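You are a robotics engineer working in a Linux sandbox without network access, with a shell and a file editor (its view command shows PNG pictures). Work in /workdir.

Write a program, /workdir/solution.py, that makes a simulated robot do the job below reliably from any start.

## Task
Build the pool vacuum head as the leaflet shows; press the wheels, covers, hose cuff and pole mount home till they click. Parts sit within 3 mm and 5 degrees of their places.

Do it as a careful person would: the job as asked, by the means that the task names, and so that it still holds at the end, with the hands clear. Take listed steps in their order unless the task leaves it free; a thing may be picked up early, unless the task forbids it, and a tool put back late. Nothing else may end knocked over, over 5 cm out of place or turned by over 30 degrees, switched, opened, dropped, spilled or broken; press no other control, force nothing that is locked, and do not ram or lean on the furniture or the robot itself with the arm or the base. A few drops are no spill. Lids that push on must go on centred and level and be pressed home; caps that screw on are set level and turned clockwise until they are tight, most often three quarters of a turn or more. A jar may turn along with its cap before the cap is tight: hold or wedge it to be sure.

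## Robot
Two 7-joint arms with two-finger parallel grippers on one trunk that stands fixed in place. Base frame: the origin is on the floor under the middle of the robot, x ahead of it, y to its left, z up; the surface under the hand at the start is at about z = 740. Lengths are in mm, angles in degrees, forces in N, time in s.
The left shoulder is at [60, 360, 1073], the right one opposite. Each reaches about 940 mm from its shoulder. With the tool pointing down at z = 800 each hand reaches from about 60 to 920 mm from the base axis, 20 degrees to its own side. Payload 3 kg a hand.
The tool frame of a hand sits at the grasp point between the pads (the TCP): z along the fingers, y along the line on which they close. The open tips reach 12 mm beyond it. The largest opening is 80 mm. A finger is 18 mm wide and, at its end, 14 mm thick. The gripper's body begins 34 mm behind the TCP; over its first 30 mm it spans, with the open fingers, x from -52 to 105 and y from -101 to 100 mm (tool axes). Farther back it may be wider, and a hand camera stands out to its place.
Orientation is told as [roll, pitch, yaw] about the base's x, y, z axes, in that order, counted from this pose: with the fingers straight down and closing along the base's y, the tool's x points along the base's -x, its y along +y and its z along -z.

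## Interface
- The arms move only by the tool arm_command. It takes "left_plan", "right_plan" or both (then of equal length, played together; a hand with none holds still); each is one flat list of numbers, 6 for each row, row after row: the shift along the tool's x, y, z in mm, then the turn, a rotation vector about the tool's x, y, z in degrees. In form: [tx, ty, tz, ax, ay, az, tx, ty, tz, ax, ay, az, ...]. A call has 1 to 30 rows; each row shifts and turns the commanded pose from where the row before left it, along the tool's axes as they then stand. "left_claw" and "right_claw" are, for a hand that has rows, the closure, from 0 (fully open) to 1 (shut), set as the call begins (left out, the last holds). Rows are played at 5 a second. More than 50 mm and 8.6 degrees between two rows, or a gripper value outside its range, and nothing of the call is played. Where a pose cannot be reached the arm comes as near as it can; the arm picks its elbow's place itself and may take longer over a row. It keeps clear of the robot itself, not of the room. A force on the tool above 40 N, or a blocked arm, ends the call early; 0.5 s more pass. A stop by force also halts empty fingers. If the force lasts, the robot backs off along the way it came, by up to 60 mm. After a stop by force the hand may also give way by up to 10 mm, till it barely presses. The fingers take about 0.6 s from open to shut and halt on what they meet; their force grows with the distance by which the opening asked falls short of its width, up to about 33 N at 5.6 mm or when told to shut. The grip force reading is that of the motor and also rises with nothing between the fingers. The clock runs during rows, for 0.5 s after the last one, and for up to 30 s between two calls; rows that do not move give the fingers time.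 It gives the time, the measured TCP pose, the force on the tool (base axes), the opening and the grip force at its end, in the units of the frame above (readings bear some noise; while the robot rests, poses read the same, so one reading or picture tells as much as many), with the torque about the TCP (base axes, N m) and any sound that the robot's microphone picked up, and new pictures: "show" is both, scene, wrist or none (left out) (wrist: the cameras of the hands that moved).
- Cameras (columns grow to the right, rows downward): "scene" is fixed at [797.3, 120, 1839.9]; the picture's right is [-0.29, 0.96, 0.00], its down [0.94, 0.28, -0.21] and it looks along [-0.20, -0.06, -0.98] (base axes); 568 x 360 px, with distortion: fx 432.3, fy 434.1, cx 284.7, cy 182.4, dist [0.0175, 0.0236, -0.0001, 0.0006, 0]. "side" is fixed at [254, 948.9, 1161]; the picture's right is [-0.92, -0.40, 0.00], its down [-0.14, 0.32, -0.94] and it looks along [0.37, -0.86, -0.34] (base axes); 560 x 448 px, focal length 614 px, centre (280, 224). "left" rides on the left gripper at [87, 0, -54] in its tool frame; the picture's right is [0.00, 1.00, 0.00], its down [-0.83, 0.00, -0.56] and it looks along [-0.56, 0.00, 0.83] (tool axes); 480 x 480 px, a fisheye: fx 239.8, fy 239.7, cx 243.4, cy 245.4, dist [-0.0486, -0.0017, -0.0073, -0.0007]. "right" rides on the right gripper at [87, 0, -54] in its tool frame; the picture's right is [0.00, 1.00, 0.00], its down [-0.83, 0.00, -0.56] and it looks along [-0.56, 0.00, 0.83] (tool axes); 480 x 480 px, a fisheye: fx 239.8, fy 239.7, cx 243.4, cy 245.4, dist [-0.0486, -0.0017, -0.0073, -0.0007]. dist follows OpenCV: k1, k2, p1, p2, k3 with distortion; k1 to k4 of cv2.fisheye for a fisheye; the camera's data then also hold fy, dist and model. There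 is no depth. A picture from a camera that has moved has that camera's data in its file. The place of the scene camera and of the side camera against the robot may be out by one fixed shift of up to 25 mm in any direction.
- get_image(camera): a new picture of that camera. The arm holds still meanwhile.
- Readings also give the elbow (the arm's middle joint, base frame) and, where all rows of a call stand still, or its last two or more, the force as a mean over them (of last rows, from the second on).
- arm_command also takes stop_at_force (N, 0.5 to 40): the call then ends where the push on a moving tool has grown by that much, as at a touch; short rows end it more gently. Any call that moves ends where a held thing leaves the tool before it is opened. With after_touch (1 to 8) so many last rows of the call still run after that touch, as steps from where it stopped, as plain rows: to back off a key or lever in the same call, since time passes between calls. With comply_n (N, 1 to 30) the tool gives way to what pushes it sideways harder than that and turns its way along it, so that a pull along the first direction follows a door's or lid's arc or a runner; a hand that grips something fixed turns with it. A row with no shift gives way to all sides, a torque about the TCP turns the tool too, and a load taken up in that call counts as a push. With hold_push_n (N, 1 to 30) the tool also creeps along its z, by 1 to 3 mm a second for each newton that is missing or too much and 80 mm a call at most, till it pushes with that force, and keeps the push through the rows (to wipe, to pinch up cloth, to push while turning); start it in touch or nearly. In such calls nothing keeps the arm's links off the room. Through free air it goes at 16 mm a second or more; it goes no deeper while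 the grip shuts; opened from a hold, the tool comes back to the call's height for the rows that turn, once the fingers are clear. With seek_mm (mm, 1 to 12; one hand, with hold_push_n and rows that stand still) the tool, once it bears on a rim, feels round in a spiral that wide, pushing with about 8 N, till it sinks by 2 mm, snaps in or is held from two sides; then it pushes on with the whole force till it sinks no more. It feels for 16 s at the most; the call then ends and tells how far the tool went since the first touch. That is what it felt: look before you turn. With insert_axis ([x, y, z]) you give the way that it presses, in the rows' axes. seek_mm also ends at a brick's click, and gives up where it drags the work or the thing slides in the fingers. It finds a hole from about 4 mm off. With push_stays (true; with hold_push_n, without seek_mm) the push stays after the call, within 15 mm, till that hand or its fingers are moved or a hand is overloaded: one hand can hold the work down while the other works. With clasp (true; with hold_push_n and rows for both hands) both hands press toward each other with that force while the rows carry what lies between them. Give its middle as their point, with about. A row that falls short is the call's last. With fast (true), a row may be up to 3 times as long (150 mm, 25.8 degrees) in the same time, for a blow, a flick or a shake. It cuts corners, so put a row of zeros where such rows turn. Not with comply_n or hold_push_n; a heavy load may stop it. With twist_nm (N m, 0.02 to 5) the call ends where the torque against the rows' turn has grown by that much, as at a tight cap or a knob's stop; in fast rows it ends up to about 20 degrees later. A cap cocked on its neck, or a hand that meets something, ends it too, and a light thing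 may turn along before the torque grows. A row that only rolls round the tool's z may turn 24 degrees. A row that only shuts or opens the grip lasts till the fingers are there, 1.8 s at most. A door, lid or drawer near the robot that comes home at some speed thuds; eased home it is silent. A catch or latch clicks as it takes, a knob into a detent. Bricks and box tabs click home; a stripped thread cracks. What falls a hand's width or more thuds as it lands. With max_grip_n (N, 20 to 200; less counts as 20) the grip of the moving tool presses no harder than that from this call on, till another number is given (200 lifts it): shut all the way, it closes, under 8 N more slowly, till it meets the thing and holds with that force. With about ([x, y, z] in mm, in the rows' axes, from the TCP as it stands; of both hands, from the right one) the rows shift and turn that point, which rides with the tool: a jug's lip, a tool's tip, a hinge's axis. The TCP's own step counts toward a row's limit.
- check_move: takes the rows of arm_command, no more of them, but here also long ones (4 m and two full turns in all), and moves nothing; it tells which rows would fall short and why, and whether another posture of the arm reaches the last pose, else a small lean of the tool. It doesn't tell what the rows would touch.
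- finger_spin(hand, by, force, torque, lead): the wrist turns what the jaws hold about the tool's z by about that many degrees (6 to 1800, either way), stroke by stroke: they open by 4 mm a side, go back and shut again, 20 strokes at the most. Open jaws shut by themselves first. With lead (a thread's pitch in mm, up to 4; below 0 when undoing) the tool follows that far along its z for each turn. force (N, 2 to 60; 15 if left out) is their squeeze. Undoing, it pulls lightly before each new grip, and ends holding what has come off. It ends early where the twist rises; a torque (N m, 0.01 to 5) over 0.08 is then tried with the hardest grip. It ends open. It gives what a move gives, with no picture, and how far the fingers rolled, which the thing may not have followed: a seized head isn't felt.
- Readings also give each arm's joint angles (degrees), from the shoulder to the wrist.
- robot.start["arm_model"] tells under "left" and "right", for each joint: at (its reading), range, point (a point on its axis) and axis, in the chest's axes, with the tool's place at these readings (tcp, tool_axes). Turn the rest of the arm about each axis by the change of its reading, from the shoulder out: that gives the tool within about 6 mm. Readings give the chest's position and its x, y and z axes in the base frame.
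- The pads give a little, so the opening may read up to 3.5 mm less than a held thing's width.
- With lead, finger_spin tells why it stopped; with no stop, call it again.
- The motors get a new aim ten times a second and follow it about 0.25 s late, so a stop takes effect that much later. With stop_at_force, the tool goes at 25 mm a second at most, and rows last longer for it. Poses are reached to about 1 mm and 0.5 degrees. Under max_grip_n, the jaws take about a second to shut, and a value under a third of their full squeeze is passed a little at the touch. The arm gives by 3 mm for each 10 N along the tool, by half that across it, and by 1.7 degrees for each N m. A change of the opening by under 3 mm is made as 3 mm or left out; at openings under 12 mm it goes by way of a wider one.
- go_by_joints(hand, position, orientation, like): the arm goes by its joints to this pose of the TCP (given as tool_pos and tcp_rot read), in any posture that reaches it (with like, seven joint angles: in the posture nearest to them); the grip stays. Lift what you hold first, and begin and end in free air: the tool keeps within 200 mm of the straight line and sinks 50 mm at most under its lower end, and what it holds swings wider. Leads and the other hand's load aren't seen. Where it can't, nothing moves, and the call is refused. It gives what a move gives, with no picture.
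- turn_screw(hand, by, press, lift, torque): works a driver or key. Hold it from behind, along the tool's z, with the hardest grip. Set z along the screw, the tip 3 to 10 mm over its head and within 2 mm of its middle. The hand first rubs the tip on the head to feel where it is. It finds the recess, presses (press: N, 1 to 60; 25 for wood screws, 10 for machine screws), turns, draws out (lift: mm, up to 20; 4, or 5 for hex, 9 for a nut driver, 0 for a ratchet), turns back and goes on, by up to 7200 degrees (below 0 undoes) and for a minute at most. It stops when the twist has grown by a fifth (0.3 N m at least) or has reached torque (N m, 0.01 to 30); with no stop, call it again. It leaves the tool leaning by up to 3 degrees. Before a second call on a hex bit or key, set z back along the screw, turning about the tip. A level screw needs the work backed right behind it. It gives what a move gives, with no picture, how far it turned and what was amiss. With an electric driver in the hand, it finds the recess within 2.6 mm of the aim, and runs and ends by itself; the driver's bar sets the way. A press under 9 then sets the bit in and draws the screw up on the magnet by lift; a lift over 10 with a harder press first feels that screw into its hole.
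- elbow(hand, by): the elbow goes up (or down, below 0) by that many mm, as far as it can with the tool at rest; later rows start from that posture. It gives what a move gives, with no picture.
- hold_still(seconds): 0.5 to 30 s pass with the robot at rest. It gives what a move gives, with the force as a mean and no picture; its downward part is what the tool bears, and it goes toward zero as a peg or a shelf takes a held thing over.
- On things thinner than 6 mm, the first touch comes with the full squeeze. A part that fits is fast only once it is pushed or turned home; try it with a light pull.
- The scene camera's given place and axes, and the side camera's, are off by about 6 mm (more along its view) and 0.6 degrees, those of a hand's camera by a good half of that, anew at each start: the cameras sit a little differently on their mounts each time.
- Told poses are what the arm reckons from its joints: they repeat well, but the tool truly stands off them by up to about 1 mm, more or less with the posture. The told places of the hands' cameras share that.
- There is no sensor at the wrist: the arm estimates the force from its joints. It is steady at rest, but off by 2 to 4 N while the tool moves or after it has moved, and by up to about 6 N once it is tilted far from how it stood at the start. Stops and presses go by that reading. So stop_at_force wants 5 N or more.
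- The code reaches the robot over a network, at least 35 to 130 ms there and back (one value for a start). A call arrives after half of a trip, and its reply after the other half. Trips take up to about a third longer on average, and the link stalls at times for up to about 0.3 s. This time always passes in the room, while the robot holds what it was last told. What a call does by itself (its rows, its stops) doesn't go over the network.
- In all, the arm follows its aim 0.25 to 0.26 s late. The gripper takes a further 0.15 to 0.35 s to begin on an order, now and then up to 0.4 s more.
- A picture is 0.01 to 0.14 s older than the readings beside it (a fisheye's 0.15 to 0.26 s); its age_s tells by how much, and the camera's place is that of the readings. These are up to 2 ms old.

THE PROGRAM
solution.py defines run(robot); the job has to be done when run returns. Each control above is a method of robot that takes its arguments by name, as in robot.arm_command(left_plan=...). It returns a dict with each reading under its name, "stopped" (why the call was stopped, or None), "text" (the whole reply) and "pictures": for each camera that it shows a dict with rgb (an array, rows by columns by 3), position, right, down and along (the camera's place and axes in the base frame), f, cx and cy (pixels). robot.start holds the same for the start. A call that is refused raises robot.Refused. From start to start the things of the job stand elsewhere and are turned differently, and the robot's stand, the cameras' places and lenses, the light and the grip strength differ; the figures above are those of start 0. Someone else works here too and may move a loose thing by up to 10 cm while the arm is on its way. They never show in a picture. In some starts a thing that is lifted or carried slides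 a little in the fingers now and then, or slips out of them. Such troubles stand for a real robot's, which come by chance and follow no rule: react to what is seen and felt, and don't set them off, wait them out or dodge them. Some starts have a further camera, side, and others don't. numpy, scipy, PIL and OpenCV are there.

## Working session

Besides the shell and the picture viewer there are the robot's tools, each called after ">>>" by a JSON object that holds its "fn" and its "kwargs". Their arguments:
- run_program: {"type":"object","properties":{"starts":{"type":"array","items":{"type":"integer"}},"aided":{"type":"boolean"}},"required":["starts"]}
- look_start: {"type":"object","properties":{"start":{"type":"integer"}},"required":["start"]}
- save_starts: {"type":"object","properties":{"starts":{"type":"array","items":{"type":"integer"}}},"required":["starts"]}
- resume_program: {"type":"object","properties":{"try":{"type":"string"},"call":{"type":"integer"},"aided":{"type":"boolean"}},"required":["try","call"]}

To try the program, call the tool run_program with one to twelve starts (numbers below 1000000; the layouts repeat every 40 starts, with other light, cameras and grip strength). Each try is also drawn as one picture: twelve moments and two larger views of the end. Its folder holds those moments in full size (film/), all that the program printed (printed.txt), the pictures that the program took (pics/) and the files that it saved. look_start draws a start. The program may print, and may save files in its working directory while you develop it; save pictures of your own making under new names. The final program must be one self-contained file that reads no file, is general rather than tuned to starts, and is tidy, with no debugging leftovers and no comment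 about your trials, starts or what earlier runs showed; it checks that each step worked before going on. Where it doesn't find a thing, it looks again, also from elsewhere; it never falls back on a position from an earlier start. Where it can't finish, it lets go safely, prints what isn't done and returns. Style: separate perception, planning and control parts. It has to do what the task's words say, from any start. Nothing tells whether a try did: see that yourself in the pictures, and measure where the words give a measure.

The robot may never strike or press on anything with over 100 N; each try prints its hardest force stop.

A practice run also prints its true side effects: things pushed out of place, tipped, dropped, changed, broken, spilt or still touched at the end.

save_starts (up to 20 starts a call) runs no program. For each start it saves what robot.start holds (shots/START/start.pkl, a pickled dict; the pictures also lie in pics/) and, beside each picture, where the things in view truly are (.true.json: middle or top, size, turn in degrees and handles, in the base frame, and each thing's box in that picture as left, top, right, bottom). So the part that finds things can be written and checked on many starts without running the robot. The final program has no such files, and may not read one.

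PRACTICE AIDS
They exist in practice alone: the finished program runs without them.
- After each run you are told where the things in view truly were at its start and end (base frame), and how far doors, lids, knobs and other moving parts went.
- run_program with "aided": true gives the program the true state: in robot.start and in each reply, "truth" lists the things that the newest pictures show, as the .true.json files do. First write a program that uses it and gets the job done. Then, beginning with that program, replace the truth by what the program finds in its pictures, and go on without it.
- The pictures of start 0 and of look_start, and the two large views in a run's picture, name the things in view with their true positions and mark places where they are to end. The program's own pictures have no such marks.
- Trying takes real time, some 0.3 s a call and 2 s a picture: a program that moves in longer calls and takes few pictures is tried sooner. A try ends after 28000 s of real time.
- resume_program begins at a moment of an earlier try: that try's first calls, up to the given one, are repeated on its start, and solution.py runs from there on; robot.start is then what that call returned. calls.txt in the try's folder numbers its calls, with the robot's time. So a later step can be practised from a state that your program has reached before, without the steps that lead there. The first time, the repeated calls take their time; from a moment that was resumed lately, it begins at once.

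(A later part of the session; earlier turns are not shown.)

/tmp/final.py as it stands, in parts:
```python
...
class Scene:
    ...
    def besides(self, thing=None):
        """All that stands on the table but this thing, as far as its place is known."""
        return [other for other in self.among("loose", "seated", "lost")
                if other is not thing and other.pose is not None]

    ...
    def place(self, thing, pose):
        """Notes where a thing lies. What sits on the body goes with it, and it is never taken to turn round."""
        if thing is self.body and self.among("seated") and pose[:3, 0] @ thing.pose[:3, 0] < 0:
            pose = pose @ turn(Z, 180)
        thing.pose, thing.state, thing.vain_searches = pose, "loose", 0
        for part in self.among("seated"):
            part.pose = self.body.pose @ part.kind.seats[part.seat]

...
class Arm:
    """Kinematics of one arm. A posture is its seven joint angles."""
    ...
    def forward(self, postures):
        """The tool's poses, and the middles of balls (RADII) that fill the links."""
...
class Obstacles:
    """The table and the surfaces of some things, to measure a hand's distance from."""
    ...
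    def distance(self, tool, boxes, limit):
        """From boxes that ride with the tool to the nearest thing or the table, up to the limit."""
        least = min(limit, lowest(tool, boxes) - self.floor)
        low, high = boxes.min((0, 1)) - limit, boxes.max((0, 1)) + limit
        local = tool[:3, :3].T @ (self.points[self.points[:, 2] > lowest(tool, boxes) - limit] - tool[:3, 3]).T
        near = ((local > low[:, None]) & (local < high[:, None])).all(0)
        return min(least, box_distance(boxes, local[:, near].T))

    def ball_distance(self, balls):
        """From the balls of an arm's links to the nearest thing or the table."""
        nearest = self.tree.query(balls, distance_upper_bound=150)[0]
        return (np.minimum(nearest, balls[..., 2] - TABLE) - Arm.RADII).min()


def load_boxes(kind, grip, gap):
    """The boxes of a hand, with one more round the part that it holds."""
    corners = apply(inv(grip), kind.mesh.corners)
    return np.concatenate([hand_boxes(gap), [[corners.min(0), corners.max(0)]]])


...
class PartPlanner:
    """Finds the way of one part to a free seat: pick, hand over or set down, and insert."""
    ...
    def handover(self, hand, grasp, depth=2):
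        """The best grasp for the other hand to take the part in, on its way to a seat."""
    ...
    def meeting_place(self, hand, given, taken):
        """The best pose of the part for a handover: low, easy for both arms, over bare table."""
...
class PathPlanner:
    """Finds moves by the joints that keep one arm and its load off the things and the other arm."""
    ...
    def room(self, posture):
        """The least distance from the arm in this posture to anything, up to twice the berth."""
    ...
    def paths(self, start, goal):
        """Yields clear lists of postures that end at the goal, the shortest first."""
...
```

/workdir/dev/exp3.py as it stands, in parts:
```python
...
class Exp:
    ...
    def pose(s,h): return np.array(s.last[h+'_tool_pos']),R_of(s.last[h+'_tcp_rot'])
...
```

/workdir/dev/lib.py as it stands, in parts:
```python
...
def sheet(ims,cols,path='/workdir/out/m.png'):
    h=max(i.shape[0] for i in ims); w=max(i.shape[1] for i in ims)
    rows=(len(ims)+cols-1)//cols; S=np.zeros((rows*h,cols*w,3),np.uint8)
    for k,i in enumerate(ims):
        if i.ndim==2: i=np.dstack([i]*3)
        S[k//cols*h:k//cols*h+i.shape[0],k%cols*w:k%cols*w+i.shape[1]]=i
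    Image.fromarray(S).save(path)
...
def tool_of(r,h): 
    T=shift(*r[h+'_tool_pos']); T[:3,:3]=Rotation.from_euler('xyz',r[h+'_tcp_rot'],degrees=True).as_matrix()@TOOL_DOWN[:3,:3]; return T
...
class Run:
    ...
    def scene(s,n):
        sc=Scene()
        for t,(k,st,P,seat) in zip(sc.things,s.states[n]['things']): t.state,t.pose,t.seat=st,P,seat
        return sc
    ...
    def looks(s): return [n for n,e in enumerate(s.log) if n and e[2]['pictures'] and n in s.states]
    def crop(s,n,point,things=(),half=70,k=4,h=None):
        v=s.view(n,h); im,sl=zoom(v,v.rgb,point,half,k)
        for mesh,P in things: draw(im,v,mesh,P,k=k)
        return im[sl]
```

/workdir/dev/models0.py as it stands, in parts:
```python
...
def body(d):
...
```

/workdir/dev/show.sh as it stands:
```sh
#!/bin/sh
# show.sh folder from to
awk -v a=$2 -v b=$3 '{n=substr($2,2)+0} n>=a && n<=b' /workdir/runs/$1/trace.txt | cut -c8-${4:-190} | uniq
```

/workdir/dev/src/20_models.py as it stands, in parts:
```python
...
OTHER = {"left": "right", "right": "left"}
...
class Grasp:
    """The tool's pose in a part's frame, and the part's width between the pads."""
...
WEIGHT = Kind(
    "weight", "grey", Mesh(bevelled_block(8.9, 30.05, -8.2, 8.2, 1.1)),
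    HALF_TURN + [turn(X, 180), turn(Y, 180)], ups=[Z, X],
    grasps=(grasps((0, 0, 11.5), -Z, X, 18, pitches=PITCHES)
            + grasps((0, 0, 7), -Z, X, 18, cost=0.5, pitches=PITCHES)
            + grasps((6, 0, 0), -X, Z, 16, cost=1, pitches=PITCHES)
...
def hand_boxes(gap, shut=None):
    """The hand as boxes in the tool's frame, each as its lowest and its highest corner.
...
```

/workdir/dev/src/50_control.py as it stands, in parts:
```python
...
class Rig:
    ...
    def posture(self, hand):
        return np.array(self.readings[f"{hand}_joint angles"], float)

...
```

>>> {"fn": "run_program", "kwargs": {"starts": [132,133,134,135]}}

```text
start 132: the program ran to its end; ended at 475 s after 187 calls; force stops 0; side effects: vac wheel is still touched; picture: runs/024_start132/film.png
truly, at the start (base frame, mm): vacuum head body middle [591.0, 53.0, 755.0], turned -90.0 degrees; ballast weight middle [565.0, -345.0, 748.0], turned 164.0 degrees; ballast weight middle [723.0, -99.0, 748.0], turned -145.0 degrees; ballast weight middle [390.0, -53.0, 748.0], turned -73.0 degrees; ballast weight middle [724.0, -15.0, 748.0], turned -102.0 degrees; wheel middle [590.0, 437.0, 754.0], turned -36.0 degrees; wheel middle [712.0, 410.0, 754.0], turned -114.0 degrees; wheel middle [858.0, 257.0, 754.0], turned -49.0 degrees; wheel middle [779.0, 336.0, 754.0], turned 57.0 degrees; weight cover middle [481.0, -201.0, 750.0], turned 159.0 degrees; weight cover middle [682.0, -310.0, 750.0], turned 46.0 degrees; hose cuff middle [425.0, 399.0, 761.0], turned -32.0 degrees; pole mount middle [819.0, 441.0, 754.0], turned -149.0 degrees; wheel holder middle [590.0, 305.0, 758.0], turned -90.0 degrees; leaflet middle [887.0, -70.0, 873.0], turned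 -87.0 degrees
truly, at the end (base frame, mm): vacuum head body middle [592.0, 53.0, 755.0], turned -90.0 degrees; ballast weight middle [565.0, -345.0, 748.0], turned 164.0 degrees; ballast weight middle [723.0, -99.0, 748.0], turned -145.0 degrees; ballast weight middle [390.0, -53.0, 748.0], turned -73.0 degrees; ballast weight middle [724.0, -15.0, 748.0], turned -102.0 degrees; wheel middle [606.0, 307.0, 766.0], turned 46.0 degrees; wheel middle [547.0, -69.0, 763.0], turned 90.0 degrees; wheel middle [328.0, 519.0, 1023.0], turned 30.0 degrees; wheel middle [639.0, -68.0, 763.0], turned 90.0 degrees; weight cover middle [481.0, -201.0, 750.0], turned 159.0 degrees; weight cover middle [682.0, -310.0, 750.0], turned 46.0 degrees; hose cuff middle [425.0, 399.0, 761.0], turned -32.0 degrees; pole mount middle [819.0, 441.0, 754.0], turned -149.0 degrees; wheel holder middle [597.0, 299.0, 758.0], turned -89.0 degrees
Not fitted: 2 x wheel, 4 x weight, 2 x cover, 1 x hose cuff, 1 x pole mount.

start 133: the program ran to its end; ended at 938 s after 430 calls; force stops 0; side effects: none; picture: runs/024_start133/film.png
truly, at the start (base frame, mm): vacuum head body middle [476.0, 97.0, 755.0], turned 91.0 degrees; ballast weight middle [709.0, 117.0, 748.0], turned -132.0 degrees; ballast weight middle [681.0, -7.0, 748.0], turned -149.0 degrees; ballast weight middle [809.0, 130.0, 748.0], turned 94.0 degrees; ballast weight middle [615.0, -32.0, 748.0], turned 3.0 degrees; wheel middle [686.0, 210.0, 754.0], turned 60.0 degrees; wheel middle [503.0, 366.0, 754.0], turned 129.0 degrees; wheel middle [572.0, 492.0, 754.0], turned 63.0 degrees; wheel middle [905.0, 456.0, 754.0], turned 173.0 degrees; weight cover middle [825.0, -207.0, 750.0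], turned -41.0 degrees; weight cover middle [600.0, -330.0, 750.0], turned -79.0 degrees; hose cuff middle [774.0, -45.0, 761.0], turned 134.0 degrees; pole mount middle [713.0, 484.0, 754.0], turned 9.0 degrees; wheel holder middle [640.0, 355.0, 758.0], turned -90.0 degrees
truly, at the end (base frame, mm): vacuum head body middle [478.0, 106.0, 755.0], turned 91.0 degrees; ballast weight middle [510.0, 174.0, 761.0], turned -89.0 degrees; ballast weight middle [442.0, 174.0, 761.0], turned 92.0 degrees; ballast weight middle [445.0, 37.0, 761.0], turned -89.0 degrees; ballast weight middle [512.0, 38.0, 761.0], turned 91.0 degrees; wheel middle [434.0, -17.0, 763.0], turned 91.0 degrees; wheel middle [526.0, -15.0, 763.0], turned -89.0 degrees; wheel middle [521.0, 229.0, 763.0], turned 92.0 degrees; wheel middle [429.0, 227.0, 763.0], turned 92.0 degrees; weight cover middle [476.0, 174.0, 763.0], turned -89.0 degrees; weight cover middle [479.0, 38.0, 763.0], turned -89.0 degrees; hose cuff middle [504.0, 107.0, 783.0], turned -179.0 degrees; pole mount middle [434.0, 105.0, 803.0], turned 91.0 degrees
The vacuum head is built.

start 134: the program ran to its end; ended at 858 s after 397 calls; force stops 0; side effects: none; picture: runs/024_start134/film.png
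truly, at the start (base frame, mm): vacuum head body middle [582.0, -13.0, 755.0], turned -172.0 degrees; ballast weight middle [747.0, 135.0, 748.0], turned 105.0 degrees; ballast weight middle [797.0, -48.0, 748.0], turned 105.0 degrees; ballast weight middle [547.0, -248.0, 748.0], turned -37.0 degrees; ballast weight middle [662.0, -353.0, 748.0], turned -62.0 degrees; wheel middle [537.0, 441.0, 754.0], turned -130.0 degrees; wheel middle [417.0, 252.0, 754.0], turned 52.0 degrees; wheel middle [601.0, 146.0, 754.0], turned -108.0 degrees; wheel middle [776.0, 444.0, 754.0], turned 159.0 degrees; weight cover middle [809.0, -234.0, 750.0], turned -91.0 degrees; weight cover middle [573.0, -449.0, 750.0], turned -2.0 degrees; hose cuff middle [488.0, 132.0, 761.0], turned -11.0 degrees; pole mount middle [793.0, 247.0, 754.0], turned 135.0 degrees; wheel holder middle [640.0, 305.0, 758.0], turned -90.0 degrees
truly, at the end (base frame, mm): vacuum head body middle [587.0, -10.0, 755.0], turned -172.0 degrees; ballast weight middle [649.0, 32.0, 761.0], turned -172.0 degrees; ballast weight middle [515.0, 13.0, 761.0], turned -172.0 degrees; ballast weight middle [524.0, -53.0, 761.0], turned 8.0 degrees; ballast weight middle [659.0, -33.0, 761.0], turned 8.0 degrees; wheel middle [473.0, -73.0, 763.0], turned -172.0 degrees; wheel middle [460.0, 18.0, 763.0], turned -171.0 degrees; wheel middle [702.0, 53.0, 763.0], turned -172.0 degrees; wheel middle [715.0, -38.0, 763.0], turned -172.0 degrees; weight cover middle [520.0, -20.0, 763.0], turned 8.0 degrees; weight cover middle [655.0, 0.0, 763.0], turned -172.0 degrees; hose cuff middle [584.0, 16.0, 783.0], turned -49.0 degrees; pole mount middle [594.0, -54.0, 803.0], turned -172.0 degrees
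The vacuum head is built.

start 135: the program ran to its end; ended at 1139 s after 490 calls; force stops 0; side effects: none; picture: runs/024_start135/film.png
truly, at the start (base frame, mm): vacuum head body middle [510.0, 74.0, 755.0], turned 144.0 degrees; ballast weight middle [683.0, -170.0, 748.0], turned -86.0 degrees; ballast weight middle [718.0, -262.0, 748.0], turned -83.0 degrees; ballast weight middle [428.0, -134.0, 748.0], turned 160.0 degrees; ballast weight middle [617.0, -217.0, 748.0], turned 109.0 degrees; wheel middle [692.0, 292.0, 754.0], turned 51.0 degrees; wheel middle [771.0, 270.0, 754.0], turned -163.0 degrees; wheel middle [577.0, 471.0, 754.0], turned -156.0 degrees; wheel middle [748.0, 51.0, 754.0], turned -56.0 degrees; weight cover middle [594.0, -280.0, 750.0], turned -85.0 degrees; weight cover middle [414.0, -279.0, 750.0], turned -149.0 degrees; hose cuff middle [726.0, 162.0, 761.0], turned 94.0 degrees; pole mount middle [816.0, 464.0, 754.0], turned 11.0 degrees; wheel holder middle [590.0, 305.0, 758.0], turned -90.0 degrees
truly, at the end (base frame, mm): vacuum head body middle [515.0, 64.0, 755.0], turned 139.0 degrees; ballast weight middle [441.0, 82.0, 761.0], turned -41.0 degrees; ballast weight middle [544.0, -5.0, 761.0], turned -41.0 degrees; ballast weight middle [485.0, 133.0, 761.0], turned -41.0 degrees; ballast weight middle [588.0, 46.0, 761.0], turned 139.0 degrees; wheel middle [577.0, -50.0, 763.0], turned 139.0 degrees; wheel middle [637.0, 20.0, 763.0], turned 139.0 degrees; wheel middle [392.0, 109.0, 763.0], turned -41.0 degrees; wheel middle [452.0, 179.0, 763.0], turned -41.0 degrees; weight cover middle [566.0, 20.0, 763.0], turned -41.0 degrees; weight cover middle [463.0, 109.0, 763.0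], turned -41.0 degrees; hose cuff middle [532.0, 84.0, 783.0], turned 113.0 degrees; pole mount middle [486.0, 31.0, 803.0], turned -41.0 degrees; wheel holder middle [590.0, 305.0, 758.0], turned -90.0 degrees
The vacuum head is built.
```

```bash
cd /workdir/dev; python rep2.py 024; ./show.sh 024_start132 95 200 200 | grep -v "follow body"; cat /workdir/runs/024_start132/printed.txt | head -20
```

```text
===== 024_start132
c SLIP cx2 ins ! cx2 ins ! c SLIP notfree c nowayx3 down noway down noway down noway down noway down noway down noway down noway down noway down noway down noway down noway down noway down noway down noway down noway down noway down noway down noway down noway down noway down noway down noway down noway down noway down noway down noway
===== 024_start133
cx2 ins ! cx2 ins ! cx2 ins ! gonex2 cx2 ins ! c ins sits c ins sits c ins sits c ins sitsx5 c ins ! sitsx2 c ins ! cx2 ins ! cx2 ins nogo ins !
===== 024_start134
cx2 ins ! gone cx2 ins ! cx2 ins ! cx2 ins ! c ins sits c ins sits c ins sits c ins sitsx5 c ins ! sitsx2 c ins ! cx2 ins ! cx2 ins !
===== 024_start135
gone cx2 ins ! cx2 ins ! cx2 ins ! c SLIP cx2 ins ! c ins sits c ins sits c ins sits noway c ins sitsx4 a weight is not in its pocket notfree R down c ins sitsx5 c ins ! sitsx2 c ins ! c slid c ins ! cx2 ins !
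#97     hold True 0.4 -0.1 -0.1 0.0 -0.6 -0.0  sup 0.48 0.49
#102    closed right 459.6 107.5 855.5  w 14 lean 51 gap 13.2 off -0.1 -0.0 0.0 0.0 -0.0 0.0
#104 INSERT right seat 3 cost 0.9 lean 0
#109    hold True -1.1 0.1 0.3 0.0 0.0 0.1  sup 0.79 0.81
#111    hold True -0.6 0.4 -0.9 0.1 0.0 0.1  sup 0.80 0.81
#114    text arm_command ['heard: snap']
#114    glide right STOP {'pace': 1.0, 'touch': 6} to goal 0.0 0.0 -3.3 part in body 121.9 46.0 22.9
#117    missing wheel seated False 0.99 0.87
#117 PICK wheel left cost 9.3
#121    follow wheel 1 True q0.79 712.1 410.0 754.8 d 0.2 -0.2 0.4 0.2deg 
#121    follow wheel 1 True q0.79 712.1 410.0 754.8 d -0.0 -0.0 -0.0 0.0deg 
#123    follow wheel 1 True q0.75 712.1 409.9 755.4 d -0.0 -0.0 0.6 0.3deg 
#123    follow wheel 2 True q0.76 712.2 410.3 755.7 d 0.2 0.3 0.3 0.2deg 
#126    closed left 712.1 410.4 759.2  w 43 lean 0 gap 42.7 off 0.1 -0.0 -0.0 0.0 -0.0 -0.0
#127 HANDOVER left cost 8.9
#133    hold True -0.3 0.2 0.2 0.1 0.3 -0.0  sup 0.60 0.59
#138    closed right 460.3 109.4 856.8  w 14 lean 43 gap 13.2 off -0.5 -0.0 0.1 -0.0 0.0 -0.0
#140 INSERT right seat 2 cost 0.9 lean 0
#145    hold True -0.9 0.1 -0.4 0.2 0.0 -0.0  sup 0.79 0.80
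#147    hold True -1.2 0.2 -0.4 0.1 0.0 -0.0  sup 0.77 0.80
#149    glide right STOP {'pace': 1.0, 'touch': 6} to goal 0.2 0.2 -21.7 part in body 122.2 -46.1 41.3
#151    hold True -1.4 0.1 -0.2 0.1 0.0 -0.0  sup 0.84 0.84
#152    glide right ran {'pace': 1.5, 'touch': 6} to goal 0.2 -0.1 -0.0 part in body 121.9 -46.2 44.9
#153    text arm_command ['heard: snap']
#153    glide right STOP {'pace': 1.0, 'touch': 6} to goal 0.2 0.2 -4.5 part in body 122.2 -46.1 24.1
#156    missing wheel seated False 0.99 0.88
#156 PICK wheel left cost 9.5
#160    follow wheel 1 True q0.77 589.4 436.8 754.9 d -0.3 0.2 0.1 0.3deg 
#160    follow wheel 1 True q0.77 589.4 436.8 754.9 d 0.0 -0.0 -0.0 0.0deg 
#162    follow wheel 1 True q0.71 589.5 436.4 755.5 d 0.1 -0.4 0.5 0.1deg 
#162    follow wheel 2 True q0.75 589.3 436.3 755.6 d -0.2 -0.1 0.1 0.2deg 
#165    closed left 589.4 436.7 759.4  w 43 lean 0 gap 43.0 off -0.3 0.0 -0.3 0.0 -0.3 0.0
#166 HANDOVER left cost 9.1
#166 REFUSED go_by_joints it found no way there; nothing moved
#167    text go_by_joints ['stopped (left hand): the held thing left the tool; the commanded pose is now the measured one']
#168 SETBACK the wheel slipped out of the fingers
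#168 LOOKFOR wheel
#172    find wheel 1 thorough ['wheel 607 308 766 up 0.9 -0.3 0.4 q0.52']
#172 PICK wheel left cost 7.0
#175    follow wheel 1 True q0.58 605.7 307.1 766.3 d -1.4 -0.6 0.1 35.2deg 
#175    follow wheel 1 True q0.68 605.5 306.5 766.2 d -0.2 -0.6 -0.1 4.3deg 
#175 SETBACK the way to the wheel is not free
#176 PICK wheel left cost 9.7
#179    follow wheel 1 True q0.75 857.8 256.7 755.0 d -0.2 -0.0 0.5 0.2deg 
#179    follow wheel 1 True q0.75 857.8 256.7 755.0 d -0.0 -0.0 0.0 0.0deg 
#181    follow wheel 1 True q0.59 857.5 257.1 755.3 d -0.3 0.4 0.3 0.5deg 
#181    follow wheel 2 True q0.66 857.2 256.9 755.5 d -0.2 -0.2 0.2 0.3deg 
#184    closed left 857.8 257.0 761.3  w 43 lean 15 gap 42.7 off -0.7 0.0 -0.3 -0.0 -0.1 0.0
#185 HANDOVER left cost 8.3
#185 SETBACK the left arm found no free way
#185 HANDOVER left cost 8.3
#185 SETBACK the left arm found no free way
#185 HANDOVER left cost 8.3
#185 SETBACK the left arm found no free way
#185 SETDOWN left
#185 SETBACK the left arm found no free way
#185 SETDOWN left
#185 SETBACK the left arm found no free way
#185 SETDOWN left
#185 SETBACK the left arm found no free way
#185 SETDOWN left
#185 SETBACK the left arm found no free way
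#185 SETDOWN left
#185 SETBACK the left arm found no free way
#185 SETDOWN left
#185 SETBACK the left arm found no free way
#185 SETDOWN left
#185 SETBACK the left arm found no free way
#185 SETDOWN left
#185 SETBACK the left arm found no free way
#185 SETDOWN left
#185 SETBACK the left arm found no free way
#185 SETDOWN left
#185 SETBACK the left arm found no free way
#185 SETDOWN left
#185 SETBACK the left arm found no free way
#185 SETDOWN left
#185 SETBACK the left arm found no free way
#185 SETDOWN left
#185 SETBACK the left arm found no free way
#185 SETDOWN left
#185 SETBACK the left arm found no free way
#185 SETDOWN left
#185 SETBACK the left arm found no free way
#185 SETDOWN left
#185 SETBACK the left arm found no free way
#185 SETDOWN left
#185 SETBACK the left arm found no free way
#185 SETDOWN left
#185 SETBACK the left arm found no free way
#185 SETDOWN left
#185 SETBACK the left arm found no free way
#185 SETDOWN left
#185 SETBACK the left arm found no free way
#185 SETDOWN left
#185 SETBACK the left arm found no free way
#185 SETDOWN left
#185 SETBACK the left arm found no free way
#185 SETDOWN left
#185 SETBACK the left arm found no free way
#185 SETDOWN left
#185 SETBACK the left arm found no free way
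#185 SETDOWN left
#185 SETBACK the left arm found no free way
#185 SETDOWN left
#185 SETBACK the left arm found no free way
#186 END cpu 154
Not fitted: 2 x wheel, 4 x weight, 2 x cover, 1 x hose cuff, 1 x pole mount.
```

View /workdir/runs/024_start132/film.png

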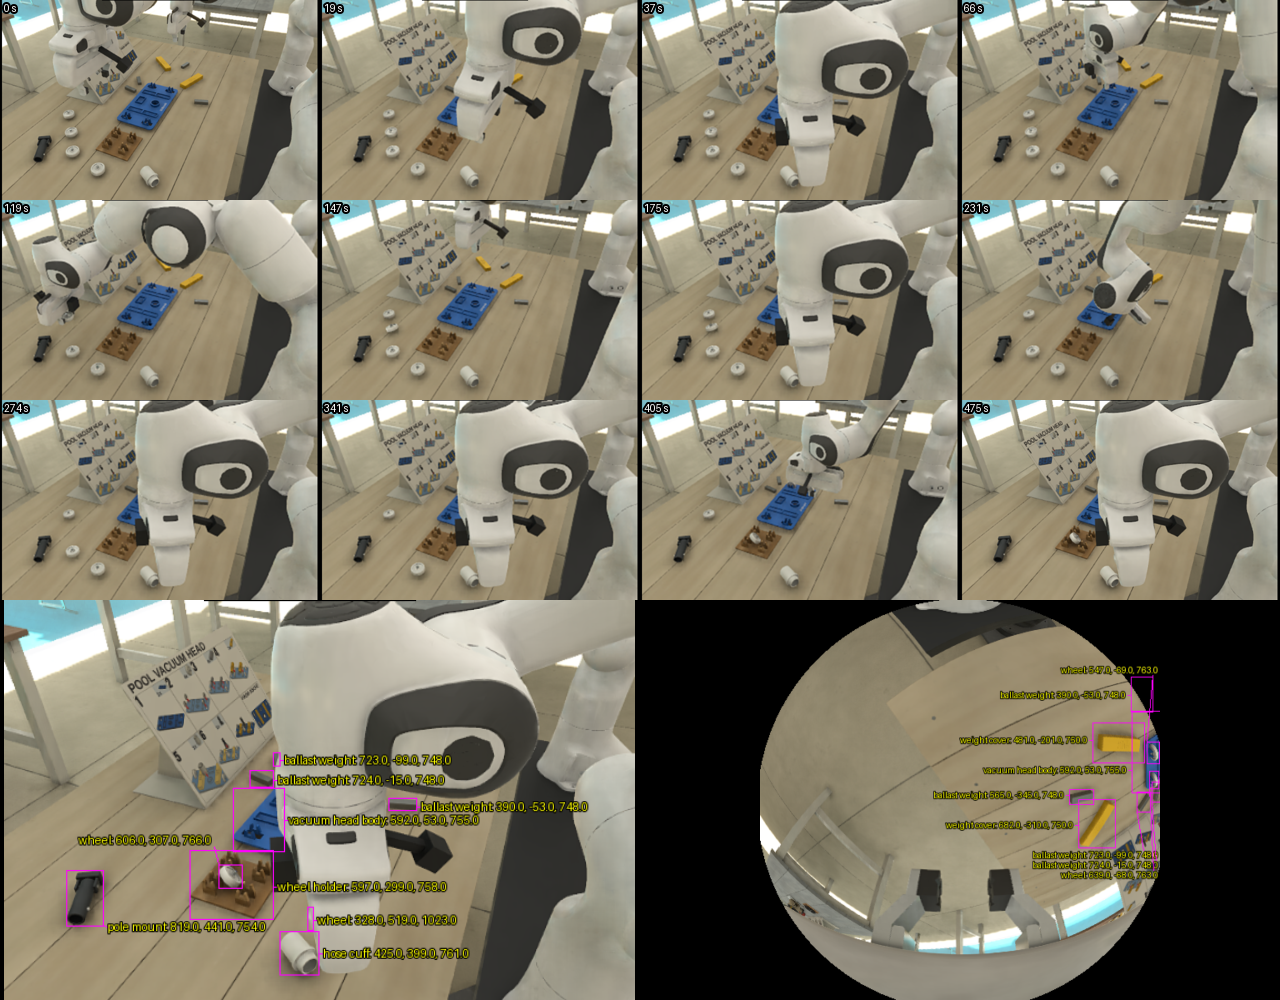

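```bash
cd /workdir/dev; cat > /tmp/v.py <<'E'
exec(open('/workdir/dev/lib.py').read())
import pickle
R=Run('024_start132')
print(len(R.log),max(R.states))
st=R.log[0][2]
arms={h:Arm(st['arm_model'][h],st['chest position']) for h in OTHER}
n=185
r=R.log[n][2]; sc=R.scene(n); S=R.states[n]
print(R.log[n][0],R.log[n+1][0],R.log[n+1][1])
q=np.array(r['left_joint angles']); qo=np.array(r['right_joint angles']); print(q,r['left_tool_pos'],qo)
th=[t for t in sc.things if t.state=='held'][0]
g=Grasp(S['holds']['left'][0],43)
boxes=load_boxes(th.kind,g.pose,r['left_finger_gap'])
pl=PartPlanner(arms,sc,th)
ch=pl.handover('left',g); place=pl.meeting_place('left',g,Grasp(ch.tool,ch.grasp.width))
goal=arms['left'].posture(place@g.pose)[0]; print(goal,(place@g.pose)[:3,3])
ob=Obstacles(sc.besides())
print('dist',ob.distance(tool_of(r,'left'),boxes,30))
pp=PathPlanner(arms['left'],boxes,ob,arms['right'],qo,hand_boxes(r['right_finger_gap']))
t=time.time(); print(list(itertools.islice(pp.paths(q,goal),1)),time.time()-t)
print(pp.room(q),pp.room(goal),ob.floor)
for a in np.linspace(0,1,21):
    p=q+a*(goal-q); T,B=arms['left'].forward(p); print(round(a,2),np.round(T[0,:3,3]),round(pp.room(p),1),round(ob.distance(T[0],boxes,50),1),round(ob.ball_distance(B[0]),1))
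for t in sc.things: print(t.kind.name,t.state,None if t.pose is None else np.round(t.pose[:3,3]))
E
python /tmp/v.py; grep -c "no free way" /workdir/runs/02[34]*/trace.txt
```

```text
187 185
arm_command go_by_joints {'hand': 'left', 'position': [330.0000000000002, 520.0, 1029.9999999999998], 'orientation': [0.0, 0.0, 29.999999999999993], 'like': [-9.58156594999923, -43.57361709608346, -21.162059144117762, 161.80412621044348, -16.5590333180198, 60.821296350868266, 13.0]}
[ 7.6 56.6 -0.1 70.2 -2.5 38.3  9.2] [858.0, 256.8, 836.6] [-10.7 -43.4 -20.2 161.9 -15.7  60.6  12.2]
[  12.31120638   14.02889704    5.64099925  144.03624769   88.58874274
   46.93555318 -120.5       ] [460.52988782 130.20584041 845.55490455]
dist 12.48246776150864
[] 0.16800570487976074
13.05975459286356 14.0 781.879485783855
0.0 [858. 257. 837.] 13.1 13.1 189.3
0.05 [841. 248. 834.] 9.5 9.5 191.1
0.1 [824. 239. 832.] 23.6 23.6 192.8
0.15 [807. 230. 830.] 21.3 21.3 194.5
0.2 [788. 220. 828.] 19.4 19.4 196.1
0.25 [769. 211. 827.] 17.8 17.8 197.7
0.3 [750. 202. 827.] 16.6 16.6 199.2
0.35 [730. 193. 827.] 15.7 15.7 200.7
0.4 [710. 185. 828.] 15.2 15.2 202.1
0.45 [689. 176. 828.] 15.1 15.1 203.4
0.5 [668. 169. 830.] 15.2 15.2 204.6
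0.55 [648. 162. 831.] 15.7 15.7 204.3
0.6 [627. 155. 833.] 16.4 16.4 200.5
0.65 [605. 149. 834.] 17.3 17.3 196.7
0.7 [584. 144. 836.] 18.4 18.4 192.9
0.75 [563. 139. 838.] 19.7 19.7 189.2
0.8 [543. 136. 840.] 20.4 20.4 185.6
0.85 [522. 133. 842.] 21.7 21.7 182.0
0.9 [501. 131. 843.] 21.0 21.0 178.7
0.95 [481. 130. 845.] 17.4 17.4 175.4
1.0 [461. 130. 846.] 14.0 14.0 172.4
body loose [593.  53. 740.]
leaflet loose [893. -67. 744.]
wheel holder loose [590. 305. 740.]
wheel seated [640. -69. 763.]
wheel held [857. 257. 831.]
wheel seated [548. -69. 763.]
wheel loose [605. 306. 766.]
weight loose [724. -16. 749.]
weight loose [390. -54. 748.]
weight loose [ 565. -346.  749.]
weight loose [ 723. -100.  748.]
cover loose [ 481. -202.  751.]
cover loose [ 682. -311.  750.]
hose cuff loose [424. 399. 760.]
pole mount loose [818. 441. 754.]
/workdir/runs/023_start120/trace.txt:0
/workdir/runs/023_start121/trace.txt:0
/workdir/runs/023_start122/trace.txt:0
/workdir/runs/023_start123/trace.txt:0
/workdir/runs/023_start124/trace.txt:0
/workdir/runs/023_start125/trace.txt:3
/workdir/runs/023_start126/trace.txt:0
/workdir/runs/023_start127/trace.txt:0
/workdir/runs/023_start128/trace.txt:3
/workdir/runs/023_start129/trace.txt:0
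/workdir/runs/023_start130/trace.txt:0
/workdir/runs/023_start131/trace.txt:0
/workdir/runs/024_start132/trace.txt:29
/workdir/runs/024_start133/trace.txt:0
/workdir/runs/024_start134/trace.txt:0
/workdir/runs/024_start135/trace.txt:1
```

```bash
cd /workdir/dev; for f in 023_start125 023_start128 024_start135; do echo == $f; grep -B4 -A3 "no free way" /workdir/runs/$f/trace.txt | cut -c8-170; done; for f in /workdir/runs/0{18,19,20,21}_*/trace.txt; do c=$(grep -c "no free way" $f); [ $c -gt 0 ] && echo $f $c; done; grep -h REFUSED /workdir/runs/02[34]*/trace.txt | cut -c14-140 | sed 's/^[0-9 ]*//' | sort | uniq -c
```

```text
== 023_start125
#270    glide left STOP {'pace': 1.0, 'touch': 6} to goal -0.5 -0.3 -2.9 part in body -68.3 34.2 21.0
#274    follow body 1 True q0.78 603.3 23.9 740.5 d 0.1 0.1 -0.1 0.1deg 
#274    sits True q0.73 0.1 -0.5 -0.7 0.0 -1.0 0.3
#274 PICK weight left cost 3.0
#274 SETBACK the left arm found no free way
#274 LOOKFOR weight
#279    find weight 1 thorough ['weight 142 -374 791 up -0.7 -0.4 0.6 q0.53']
#279 PICK weight left cost 18.3
#280 SETBACK the left arm found no free way
#280 LOOKFOR weight
#284    find weight 1 thorough []
#284 REFUSED go_by_joints it found no way there; nothing moved

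#285 REFUSED go_by_joints it found no way there; nothing moved
#286 REFUSED go_by_joints it found no way there; nothing moved
#286 REFUSED go_by_joints it found no way there; nothing moved
#287 REFUSED go_by_joints it found no way there; nothing moved
#287 SETBACK the right arm found no free way
#287    find weight 1 thorough []
#313    find weight 3  ['weight 648 -202 748 up 0.0 -0.0 1.0 q0.79', 'hose cuff 748 -73 761 up 1.0 0.0 -0.1 q0.64', 'pole mount 850 341 754 up -0.0 1.0 0.0 q0.63']
#313 PICK weight right cost 1.8
== 023_start128
#260    glide right ran {'pace': 1.0, 'touch': 6} to goal 0.2 -0.5 -3.2 part in body -68.5 33.5 21.3
#264    follow body 1 True q0.83 611.5 13.2 739.9 d -0.2 0.2 -0.3 0.1deg 
#264    sits True q0.64 -0.0 0.9 -0.7 0.0 0.7 0.0
#264 PICK weight right cost 3.2
#264 SETBACK the right arm found no free way
#264 LOOKFOR weight
#269    find weight 1 thorough ['weight 127 316 797 up -0.5 0.3 0.8 q0.54']
#269 PICK weight right cost 7.2
#270 SETBACK the right arm found no free way
#270 LOOKFOR weight
#274    find weight 1 thorough ['weight 130 314 801 up 0.8 -0.4 -0.4 q0.55']
#274 PICK weight right cost 14.8
#275 SETBACK the right arm found no free way
#275 LOOKFOR weight
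#279    find weight 1 thorough []
#281    find weight 1 thorough []
== 024_start135
#258    glide right STOP {'pace': 1.0, 'touch': 6} to goal -0.3 0.3 -22.5 part in body 67.5 33.7 21.5
#262    follow body 1 True q0.86 512.5 70.6 739.9 d 0.9 -1.0 -0.2 0.2deg 
#262    sits True q0.65 0.8 0.1 -0.3 -0.5 0.1 -0.3
#262 PICK weight left cost 3.0
#263 SETBACK the left arm found no free way
#263 LOOKFOR weight
#267    find weight 2 thorough ['weight 430 -132 748 up 0.0 0.0 1.0 q0.76']
#267 PICK weight left cost 2.0
/workdir/runs/021_start114/trace.txt 1
     15 EFUSED go_by_joints it found no way there; nothing moved
```

```bash
cd /workdir/dev; ./show.sh 024_start135 270 400 170 | grep -v "follow weight\|follow body"; ./show.sh 024_start133 395 430 170
```

```text
#276    closed left 428.2 -134.7 759.7  w 18 lean 1 gap 17.6 off -0.0 0.0 0.1 0.0 0.0 -0.0
#277 INSERT left seat 2 cost 1.4 lean 0
#279    hold True 0.4 0.5 0.3 -0.1 -0.1 -0.4  sup 0.79 0.79
#281    hold True 2.8 -0.3 -1.9 0.0 1.4 -0.1 SLID sup 0.59 0.66 0.52 0.66 0.66 0.66 0.58 0.66 0.53 0.44 0.38 0.34 0.37
#284    glide left STOP {'pace': 1.0, 'touch': 6} to goal -0.3 -0.2 -2.2 part in body 66.7 -32.2 25.2
#285    glide left ran {'pace': 1.0} to goal -0.6 0.2 0.4 part in body 70.3 -36.1 26.5
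#286    glide left ran {'pace': 1.0} to goal -0.7 -1.0 0.7 part in body 70.5 -36.7 24.2
#287    glide left ran {'pace': 2.0} to goal -0.5 -1.2 0.4 part in body 68.3 -35.0 22.7
#288    glide left STOP {'pace': 1.0, 'touch': 6} to goal -0.1 -1.2 -19.7 part in body 68.6 -34.7 19.2
#292    sits True q0.63 -0.6 -0.6 -0.9 0.1 1.1 -0.3
#296    sits True q0.77 -0.7 0.8 -4.5 -1.9 -0.9 -0.2
#296    sits True q0.77 0.3 -0.3 -0.6 -1.2 -3.3 1.2
#296    sits True q0.74 -0.5 -1.1 -1.5 0.3 -2.6 0.1
#296    sits False q0.84 0.0 1.5 -8.5 -2.5 0.9 0.2
#300    sits False q0.81 0.1 1.4 -8.2 -2.4 -0.0 0.2
#300 SETBACK a weight is not in its pocket
#300 LOOKFOR weight
#304    find weight 2 thorough ['weight 436 83 760 up -1.0 -0.0 -0.0 q0.76']
#304 PICK weight left cost 37.0
#307 SETBACK the way to the weight is not free
#308 PICK weight left cost 43.4
#316    closed left 420.7 62.5 778.4 ROUGH w 18 lean 36 gap 18.5 off 0.2 0.1 -0.4 0.4 0.2 -0.5
#317 SETDOWN left
#322    glide left STOP {'pace': 1.5, 'touch': 6} to goal -0.5 0.4 -11.8 part in body -21.7 169.3 8.8
#324 LOOKFOR weight
#329    find weight 2 thorough ['weight 421 -76 748 up -0.0 0.0 1.0 q0.71']
#329 PICK weight left cost 2.0
#338    closed left 420.4 -76.6 760.3  w 18 lean 0 gap 17.6 off 0.4 0.0 -0.7 -0.0 -0.1 -0.0
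#339 INSERT left seat 3 cost 1.0 lean 0
#341    hold True -0.6 -0.6 0.0 0.0 -0.3 0.2  sup 0.80 0.81
#343    hold True 0.2 -0.6 -0.5 -0.0 0.2 0.1  sup 0.68 0.68
#346    glide left STOP {'pace': 1.0, 'touch': 6} to goal -0.2 -0.1 -3.6 part in body 66.7 35.4 26.6
#347    glide left ran {'pace': 1.0} to goal 0.1 0.1 -0.5 part in body 71.0 31.5 27.5
#348    glide left ran {'pace': 1.0} to goal 0.1 -0.4 -0.4 part in body 70.8 31.6 25.4
#349    glide left ran {'pace': 2.0} to goal 0.2 -1.0 -0.5 part in body 68.8 33.1 23.6
#350    glide left STOP {'pace': 1.0, 'touch': 6} to goal -0.2 -0.2 -21.9 part in body 68.0 33.5 20.5
#354    sits True q0.67 -0.8 1.2 -0.6 -0.7 0.9 0.3
#358    sits True q0.75 -0.7 0.4 -1.3 1.9 4.1 0.1
#358    sits True q0.74 0.2 -0.3 -0.6 -1.4 -3.3 0.9
#358    sits True q0.77 -0.4 -1.1 -1.1 1.4 -2.7 -1.0
#358    sits True q0.69 -1.1 0.5 -2.7 -3.6 4.0 0.3
#358 PICK cover right cost 1.1
#362    follow cover 1 True q0.99 594.9 -280.8 749.9 d 1.2 -0.0 -1.4 0.4deg 
#362    follow cover 1 True q0.97 594.9 -280.8 749.9 d -0.0 -0.0 0.0 0.0deg 
#364    follow cover 1 True q0.92 595.0 -280.7 750.4 d 0.1 0.1 0.5 0.2deg 
#364    follow cover 2 True q0.92 595.0 -280.7 750.3 d -0.0 -0.0 -0.1 0.1deg 
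#367    closed right 594.9 -280.7 758.0  w 33 lean 0 gap 32.1 off 0.1 0.0 0.3 0.0 0.1 0.0
#368 INSERT right seat 0 cost 0.7 lean 0
#370    hold True 0.1 -0.0 0.3 -0.0 -0.0 -0.1  sup 0.75 0.75
#372    hold True 0.4 0.0 0.5 -0.0 -0.1 -0.1  sup 0.75 0.75
#375    glide right STOP {'pace': 1.0, 'touch': 6} to goal -0.4 -0.5 -4.0 part in body -70.9 1.7 29.1
#376    glide right ran {'pace': 1.0} to goal -0.5 0.3 -0.0 part in body -67.3 -1.9 29.4
#377    glide right ran {'pace': 1.0} to goal -0.5 -0.6 0.1 part in body -67.3 -2.0 27.0
#378    glide right ran {'pace': 2.0} to goal -0.0 -0.5 -0.8 part in body -67.7 -0.4 26.0
#379    text arm_command ['heard: snap']
#379    glide right STOP {'pace': 1.0, 'touch': 22} to goal -0.3 -1.0 -23.0 part in body -67.6 -1.0 23.3
#382    missing cover seated False 1.00 0.95
#387    sits True q0.77 -0.6 0.2 -1.7 1.5 3.4 0.2
#387    sits True q0.64 -0.9 0.7 -2.2 -3.0 0.4 0.3
#387 PICK cover left cost 1.7
#390    follow cover 1 True q0.97 413.2 -278.6 749.7 d -0.7 0.9 -1.2 2.6deg 
#390    follow cover 1 True q0.97 413.2 -278.6 749.7 d -0.0 -0.0 0.0 0.0deg 
#392    follow cover 1 True q0.93 413.2 -279.1 749.9 d 0.0 -0.5 0.2 0.2deg 
#392    follow cover 2 True q0.90 413.2 -279.0 749.8 d -0.0 0.1 -0.1 0.2deg 
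#395    closed left 413.5 -279.2 757.6  w 33 lean 0 gap 31.9 off 0.3 -0.0 0.2 -0.0 -0.1 -0.0
#396 INSERT left seat 1 cost 0.6 lean 0
#398    hold True -0.3 -0.5 0.3 0.0 -0.1 0.0  sup 0.81 0.82
#400    hold True -0.1 -0.7 0.1 -0.0 -0.1 0.0  sup 0.84 0.84
#397    closed right 620.9 -135.1 865.3  w 28 lean 45 gap 26.8 off -0.1 -0.0 0.0 0.0 -0.1 0.2
#399 INSERT right seat 0 cost 0.7 lean 0
#403    hold True -0.1 -0.3 0.0 0.3 -0.5 -0.4 SLID sup 0.57 0.56
#403    follow body 1 True q0.72 477.4 107.8 740.0 d 0.8 1.2 0.2 0.5deg 
#405    hold True -0.1 -0.3 -0.6 0.3 -2.2 -0.3 SLID sup 0.47 0.48
#405    follow body 1 True q0.74 477.3 107.2 740.1 d -0.2 -0.5 0.2 0.4deg 
#408    glide right STOP {'pace': 1.0, 'touch': 6} to goal -0.4 -0.2 -6.6 part in body -1.2 40.2 72.1
#409    glide right ran {'pace': 1.0} to goal -0.4 -1.0 0.1 part in body -4.7 35.7 72.3
#410    glide right ran {'pace': 1.0} to goal -0.5 -0.2 -2.6 part in body -5.1 36.2 71.0
#411    glide right ran {'pace': 2.0} to goal -2.9 0.7 -5.7 part in body -0.9 41.2 71.6
#411 SETBACK the pole mount would not go in
#412 INSERT right seat 0 cost 0.7 lean 3
#414    hold True 1.0 -0.2 0.4 0.2 3.1 -0.1 SLID sup 0.54 0.54
#414    follow body 1 True q0.71 477.8 106.5 740.0 d 0.6 -0.8 -0.1 0.1deg 
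#416    hold True -0.3 -0.2 -0.1 0.2 0.1 0.0 SLID sup 0.51 0.42
#416    follow body 1 True q0.62 477.6 106.3 740.3 d -0.2 -0.1 0.3 0.0deg 
#419    glide right STOP {'pace': 1.0, 'touch': 6} to goal -0.2 -0.0 -6.7 part in body -1.4 40.6 72.2
#420    glide right ran {'pace': 1.0} to goal 1.2 -0.8 0.2 part in body -4.7 37.6 72.3
#421    glide right ran {'pace': 1.0} to goal 0.0 -0.7 -0.7 part in body -4.5 36.8 69.2
#422    glide right ran {'pace': 2.0} to goal -0.1 0.0 -0.5 part in body -0.1 43.8 66.5
#423    text arm_command ['heard: snap']
#423    glide right STOP {'pace': 1.0, 'touch': 22} to goal -0.6 -0.8 -22.8 part in body 0.9 43.2 63.3
#426    follow body 1 True q0.66 479.1 106.6 740.0 d 1.4 0.2 -0.3 0.1deg 
#426    missing pole mount seated False 0.97 0.83
#427 END cpu 130
```

```bash
cd /workdir/dev; for f in 023_start125 023_start128 024_start135; do echo == $f; grep "find" /workdir/runs/$f/trace.txt | cut -c8-420 | head -14; done; cat > /tmp/v.py <<'E'
exec(open('/workdir/dev/lib.py').read())
for f,n in (('023_start125',274),('023_start128',264),('024_start135',262)):
    R=Run(f); sc=R.scene(n-1); print(f,[(t.state,np.round(t.pose[:3,3])) for t in sc.things if t.kind is WEIGHT])
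R=Run('024_start135'); ims=[]
for n in (294,296,298,300):
    if n not in R.looks(): print('no',n); continue
    sc=R.scene(n); ws=[t for t in sc.things if t.kind is WEIGHT and t.seat==3] 
    P=sc.body.pose@WEIGHT.seats[3]
    ims.append(R.crop(n,P[:3,3],[(WEIGHT.mesh,P)],half=70,k=4))
sheet(ims,2)
E
python /tmp/v.py
```

```text
== 023_start125
#26     find body 1  ['body 601 8 741 up 0.0 -0.0 1.0 q0.57']
#26     find leaflet 1  ['leaflet 933 -111 739 up 0.0 0.0 1.0 q0.50']
#39     find body 1  ['body 604 12 740 up -0.0 -0.0 1.0 q0.84']
#39     find wheel holder 1  ['wheel holder 589 255 740 up -0.0 0.0 1.0 q0.62']
#39     find cover 2  ['cover 774 -304 750 up -0.0 -0.0 1.0 q0.88', 'cover 409 -260 750 up 0.0 -0.0 1.0 q0.87']
#39     find wheel 10  ['weight 121 -330 753 up 0.1 0.1 1.0 q0.91', 'weight 465 51 748 up 0.0 -0.0 1.0 q0.82', 'weight 770 -179 748 up 0.0 0.0 1.0 q0.82', 'weight 674 -517 748 up 0.0 -0.0 1.0 q0.81', 'wheel 749 89 754 up -0.0 -0.0 1.0 q0.80', 'hose cuff 748 -72 760 up 1.0 -0.0 -0.1 q0.79', 'pole mount 850 342 754 up -0.0 1.0 0.0 q0.64', 'wheel 447 268 755 up -0.0 -0.0 1.0 q0.63', 'wheel 409 193 755 up -0.0 0.0
#279    find weight 1 thorough ['weight 142 -374 791 up -0.7 -0.4 0.6 q0.53']
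#284    find weight 1 thorough []
#287    find weight 1 thorough []
#313    find weight 3  ['weight 648 -202 748 up 0.0 -0.0 1.0 q0.79', 'hose cuff 748 -73 761 up 1.0 0.0 -0.1 q0.64', 'pole mount 850 341 754 up -0.0 1.0 0.0 q0.63']
== 023_start128
#26     find body 1  ['body 606 1 741 up 0.0 -0.0 1.0 q0.67']
#26     find leaflet 1  ['leaflet 943 -14 746 up 0.0 -0.0 1.0 q0.61']
#39     find body 1  ['body 610 0 740 up -0.0 0.0 1.0 q0.73']
#39     find wheel holder 1  ['wheel holder 590 254 739 up -0.0 0.0 1.0 q0.60']
#39     find cover 2  ['cover 710 -342 750 up 0.0 0.0 1.0 q0.79', 'cover 769 -210 751 up -0.0 0.0 1.0 q0.70']
#39     find wheel 10  ['weight 571 -316 749 up -0.0 -0.0 1.0 q0.80', 'weight 597 -505 748 up -0.0 -0.0 1.0 q0.76', 'weight 406 -130 748 up 0.0 -0.0 1.0 q0.72', 'pole mount 779 141 755 up -0.0 1.0 0.0 q0.72', 'wheel 423 -36 755 up 0.0 -0.0 1.0 q0.68', 'wheel 410 67 755 up 0.0 -0.0 1.0 q0.68', 'weight 125 330 753 up 0.1 -0.2 1.0 q0.68', 'wheel 450 240 754 up -0.0 0.0 1.0 q0.62', 'wheel 530 371 755 up -0.0 0.0 1
#149    find wheel 1  ['wheel 413 283 755 up 0.0 0.0 1.0 q0.80']
#269    find weight 1 thorough ['weight 127 316 797 up -0.5 0.3 0.8 q0.54']
#274    find weight 1 thorough ['weight 130 314 801 up 0.8 -0.4 -0.4 q0.55']
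#279    find weight 1 thorough []
#281    find weight 1 thorough []
#306    find weight 3  ['pole mount 779 141 754 up -0.0 1.0 0.0 q0.69', 'weight 564 -441 749 up -0.2 0.0 1.0 q0.62', 'hose cuff 822 272 761 up 1.0 -0.0 -0.1 q0.57']
== 024_start135
#26     find body 1  ['body 506 74 739 up -0.0 -0.0 1.0 q0.59']
#26     find leaflet 1  ['leaflet 942 45 739 up 0.0 -0.0 1.0 q0.51']
#39     find body 1  ['body 511 73 740 up -0.0 0.0 1.0 q0.75']
#39     find wheel holder 1  ['wheel holder 590 305 740 up -0.0 0.0 1.0 q0.52']
#39     find cover 2  ['cover 594 -281 751 up 0.0 0.0 1.0 q0.90', 'cover 414 -280 751 up 0.0 0.0 1.0 q0.70']
#39     find wheel 10  ['weight 124 -314 754 up 0.1 0.1 1.0 q0.87', 'weight 718 -264 749 up 0.0 0.0 1.0 q0.82', 'weight 616 -218 749 up 0.0 0.0 1.0 q0.77', 'weight 683 -171 749 up 0.0 0.0 1.0 q0.70', 'pole mount 816 463 754 up -0.0 1.0 0.0 q0.59', 'wheel 749 50 755 up -0.0 0.0 1.0 q0.55', 'hose cuff 726 161 761 up 1.0 0.0 -0.1 q0.52', 'wheel 578 470 755 up -0.0 0.0 1.0 q0.52', 'wheel 693 291 755 up -0.0 0.0 1.
#42     find wheel 1  ['wheel 699 231 754 up 0.1 0.4 0.9 q0.64']
#81     find hose cuff 1  []
#157    find wheel 2 thorough ['wheel 711 -3 754 up 0.4 0.1 0.9 q0.76']
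#267    find weight 2 thorough ['weight 430 -132 748 up 0.0 0.0 1.0 q0.76']
#304    find weight 2 thorough ['weight 436 83 760 up -1.0 -0.0 -0.0 q0.76']
#329    find weight 2 thorough ['weight 421 -76 748 up -0.0 0.0 1.0 q0.71']
#414    find hose cuff 1 thorough ['hose cuff 726 161 761 up 1.0 0.0 -0.1 q0.72']
023_start125 [('loose', array([ 121., -330.,  753.])), ('seated', array([637.,  92., 762.])), ('seated', array([570., -44., 762.])), ('seated', array([637., -44., 762.]))]
023_start128 [('seated', array([645., -55., 761.])), ('seated', array([577., -55., 761.])), ('seated', array([646.,  81., 762.])), ('loose', array([125., 330., 753.]))]
024_start135 [('loose', array([ 124., -314.,  754.])), ('seated', array([547.,   5., 761.])), ('seated', array([587.,  60., 761.])), ('seated', array([437.,  83., 762.]))]
```

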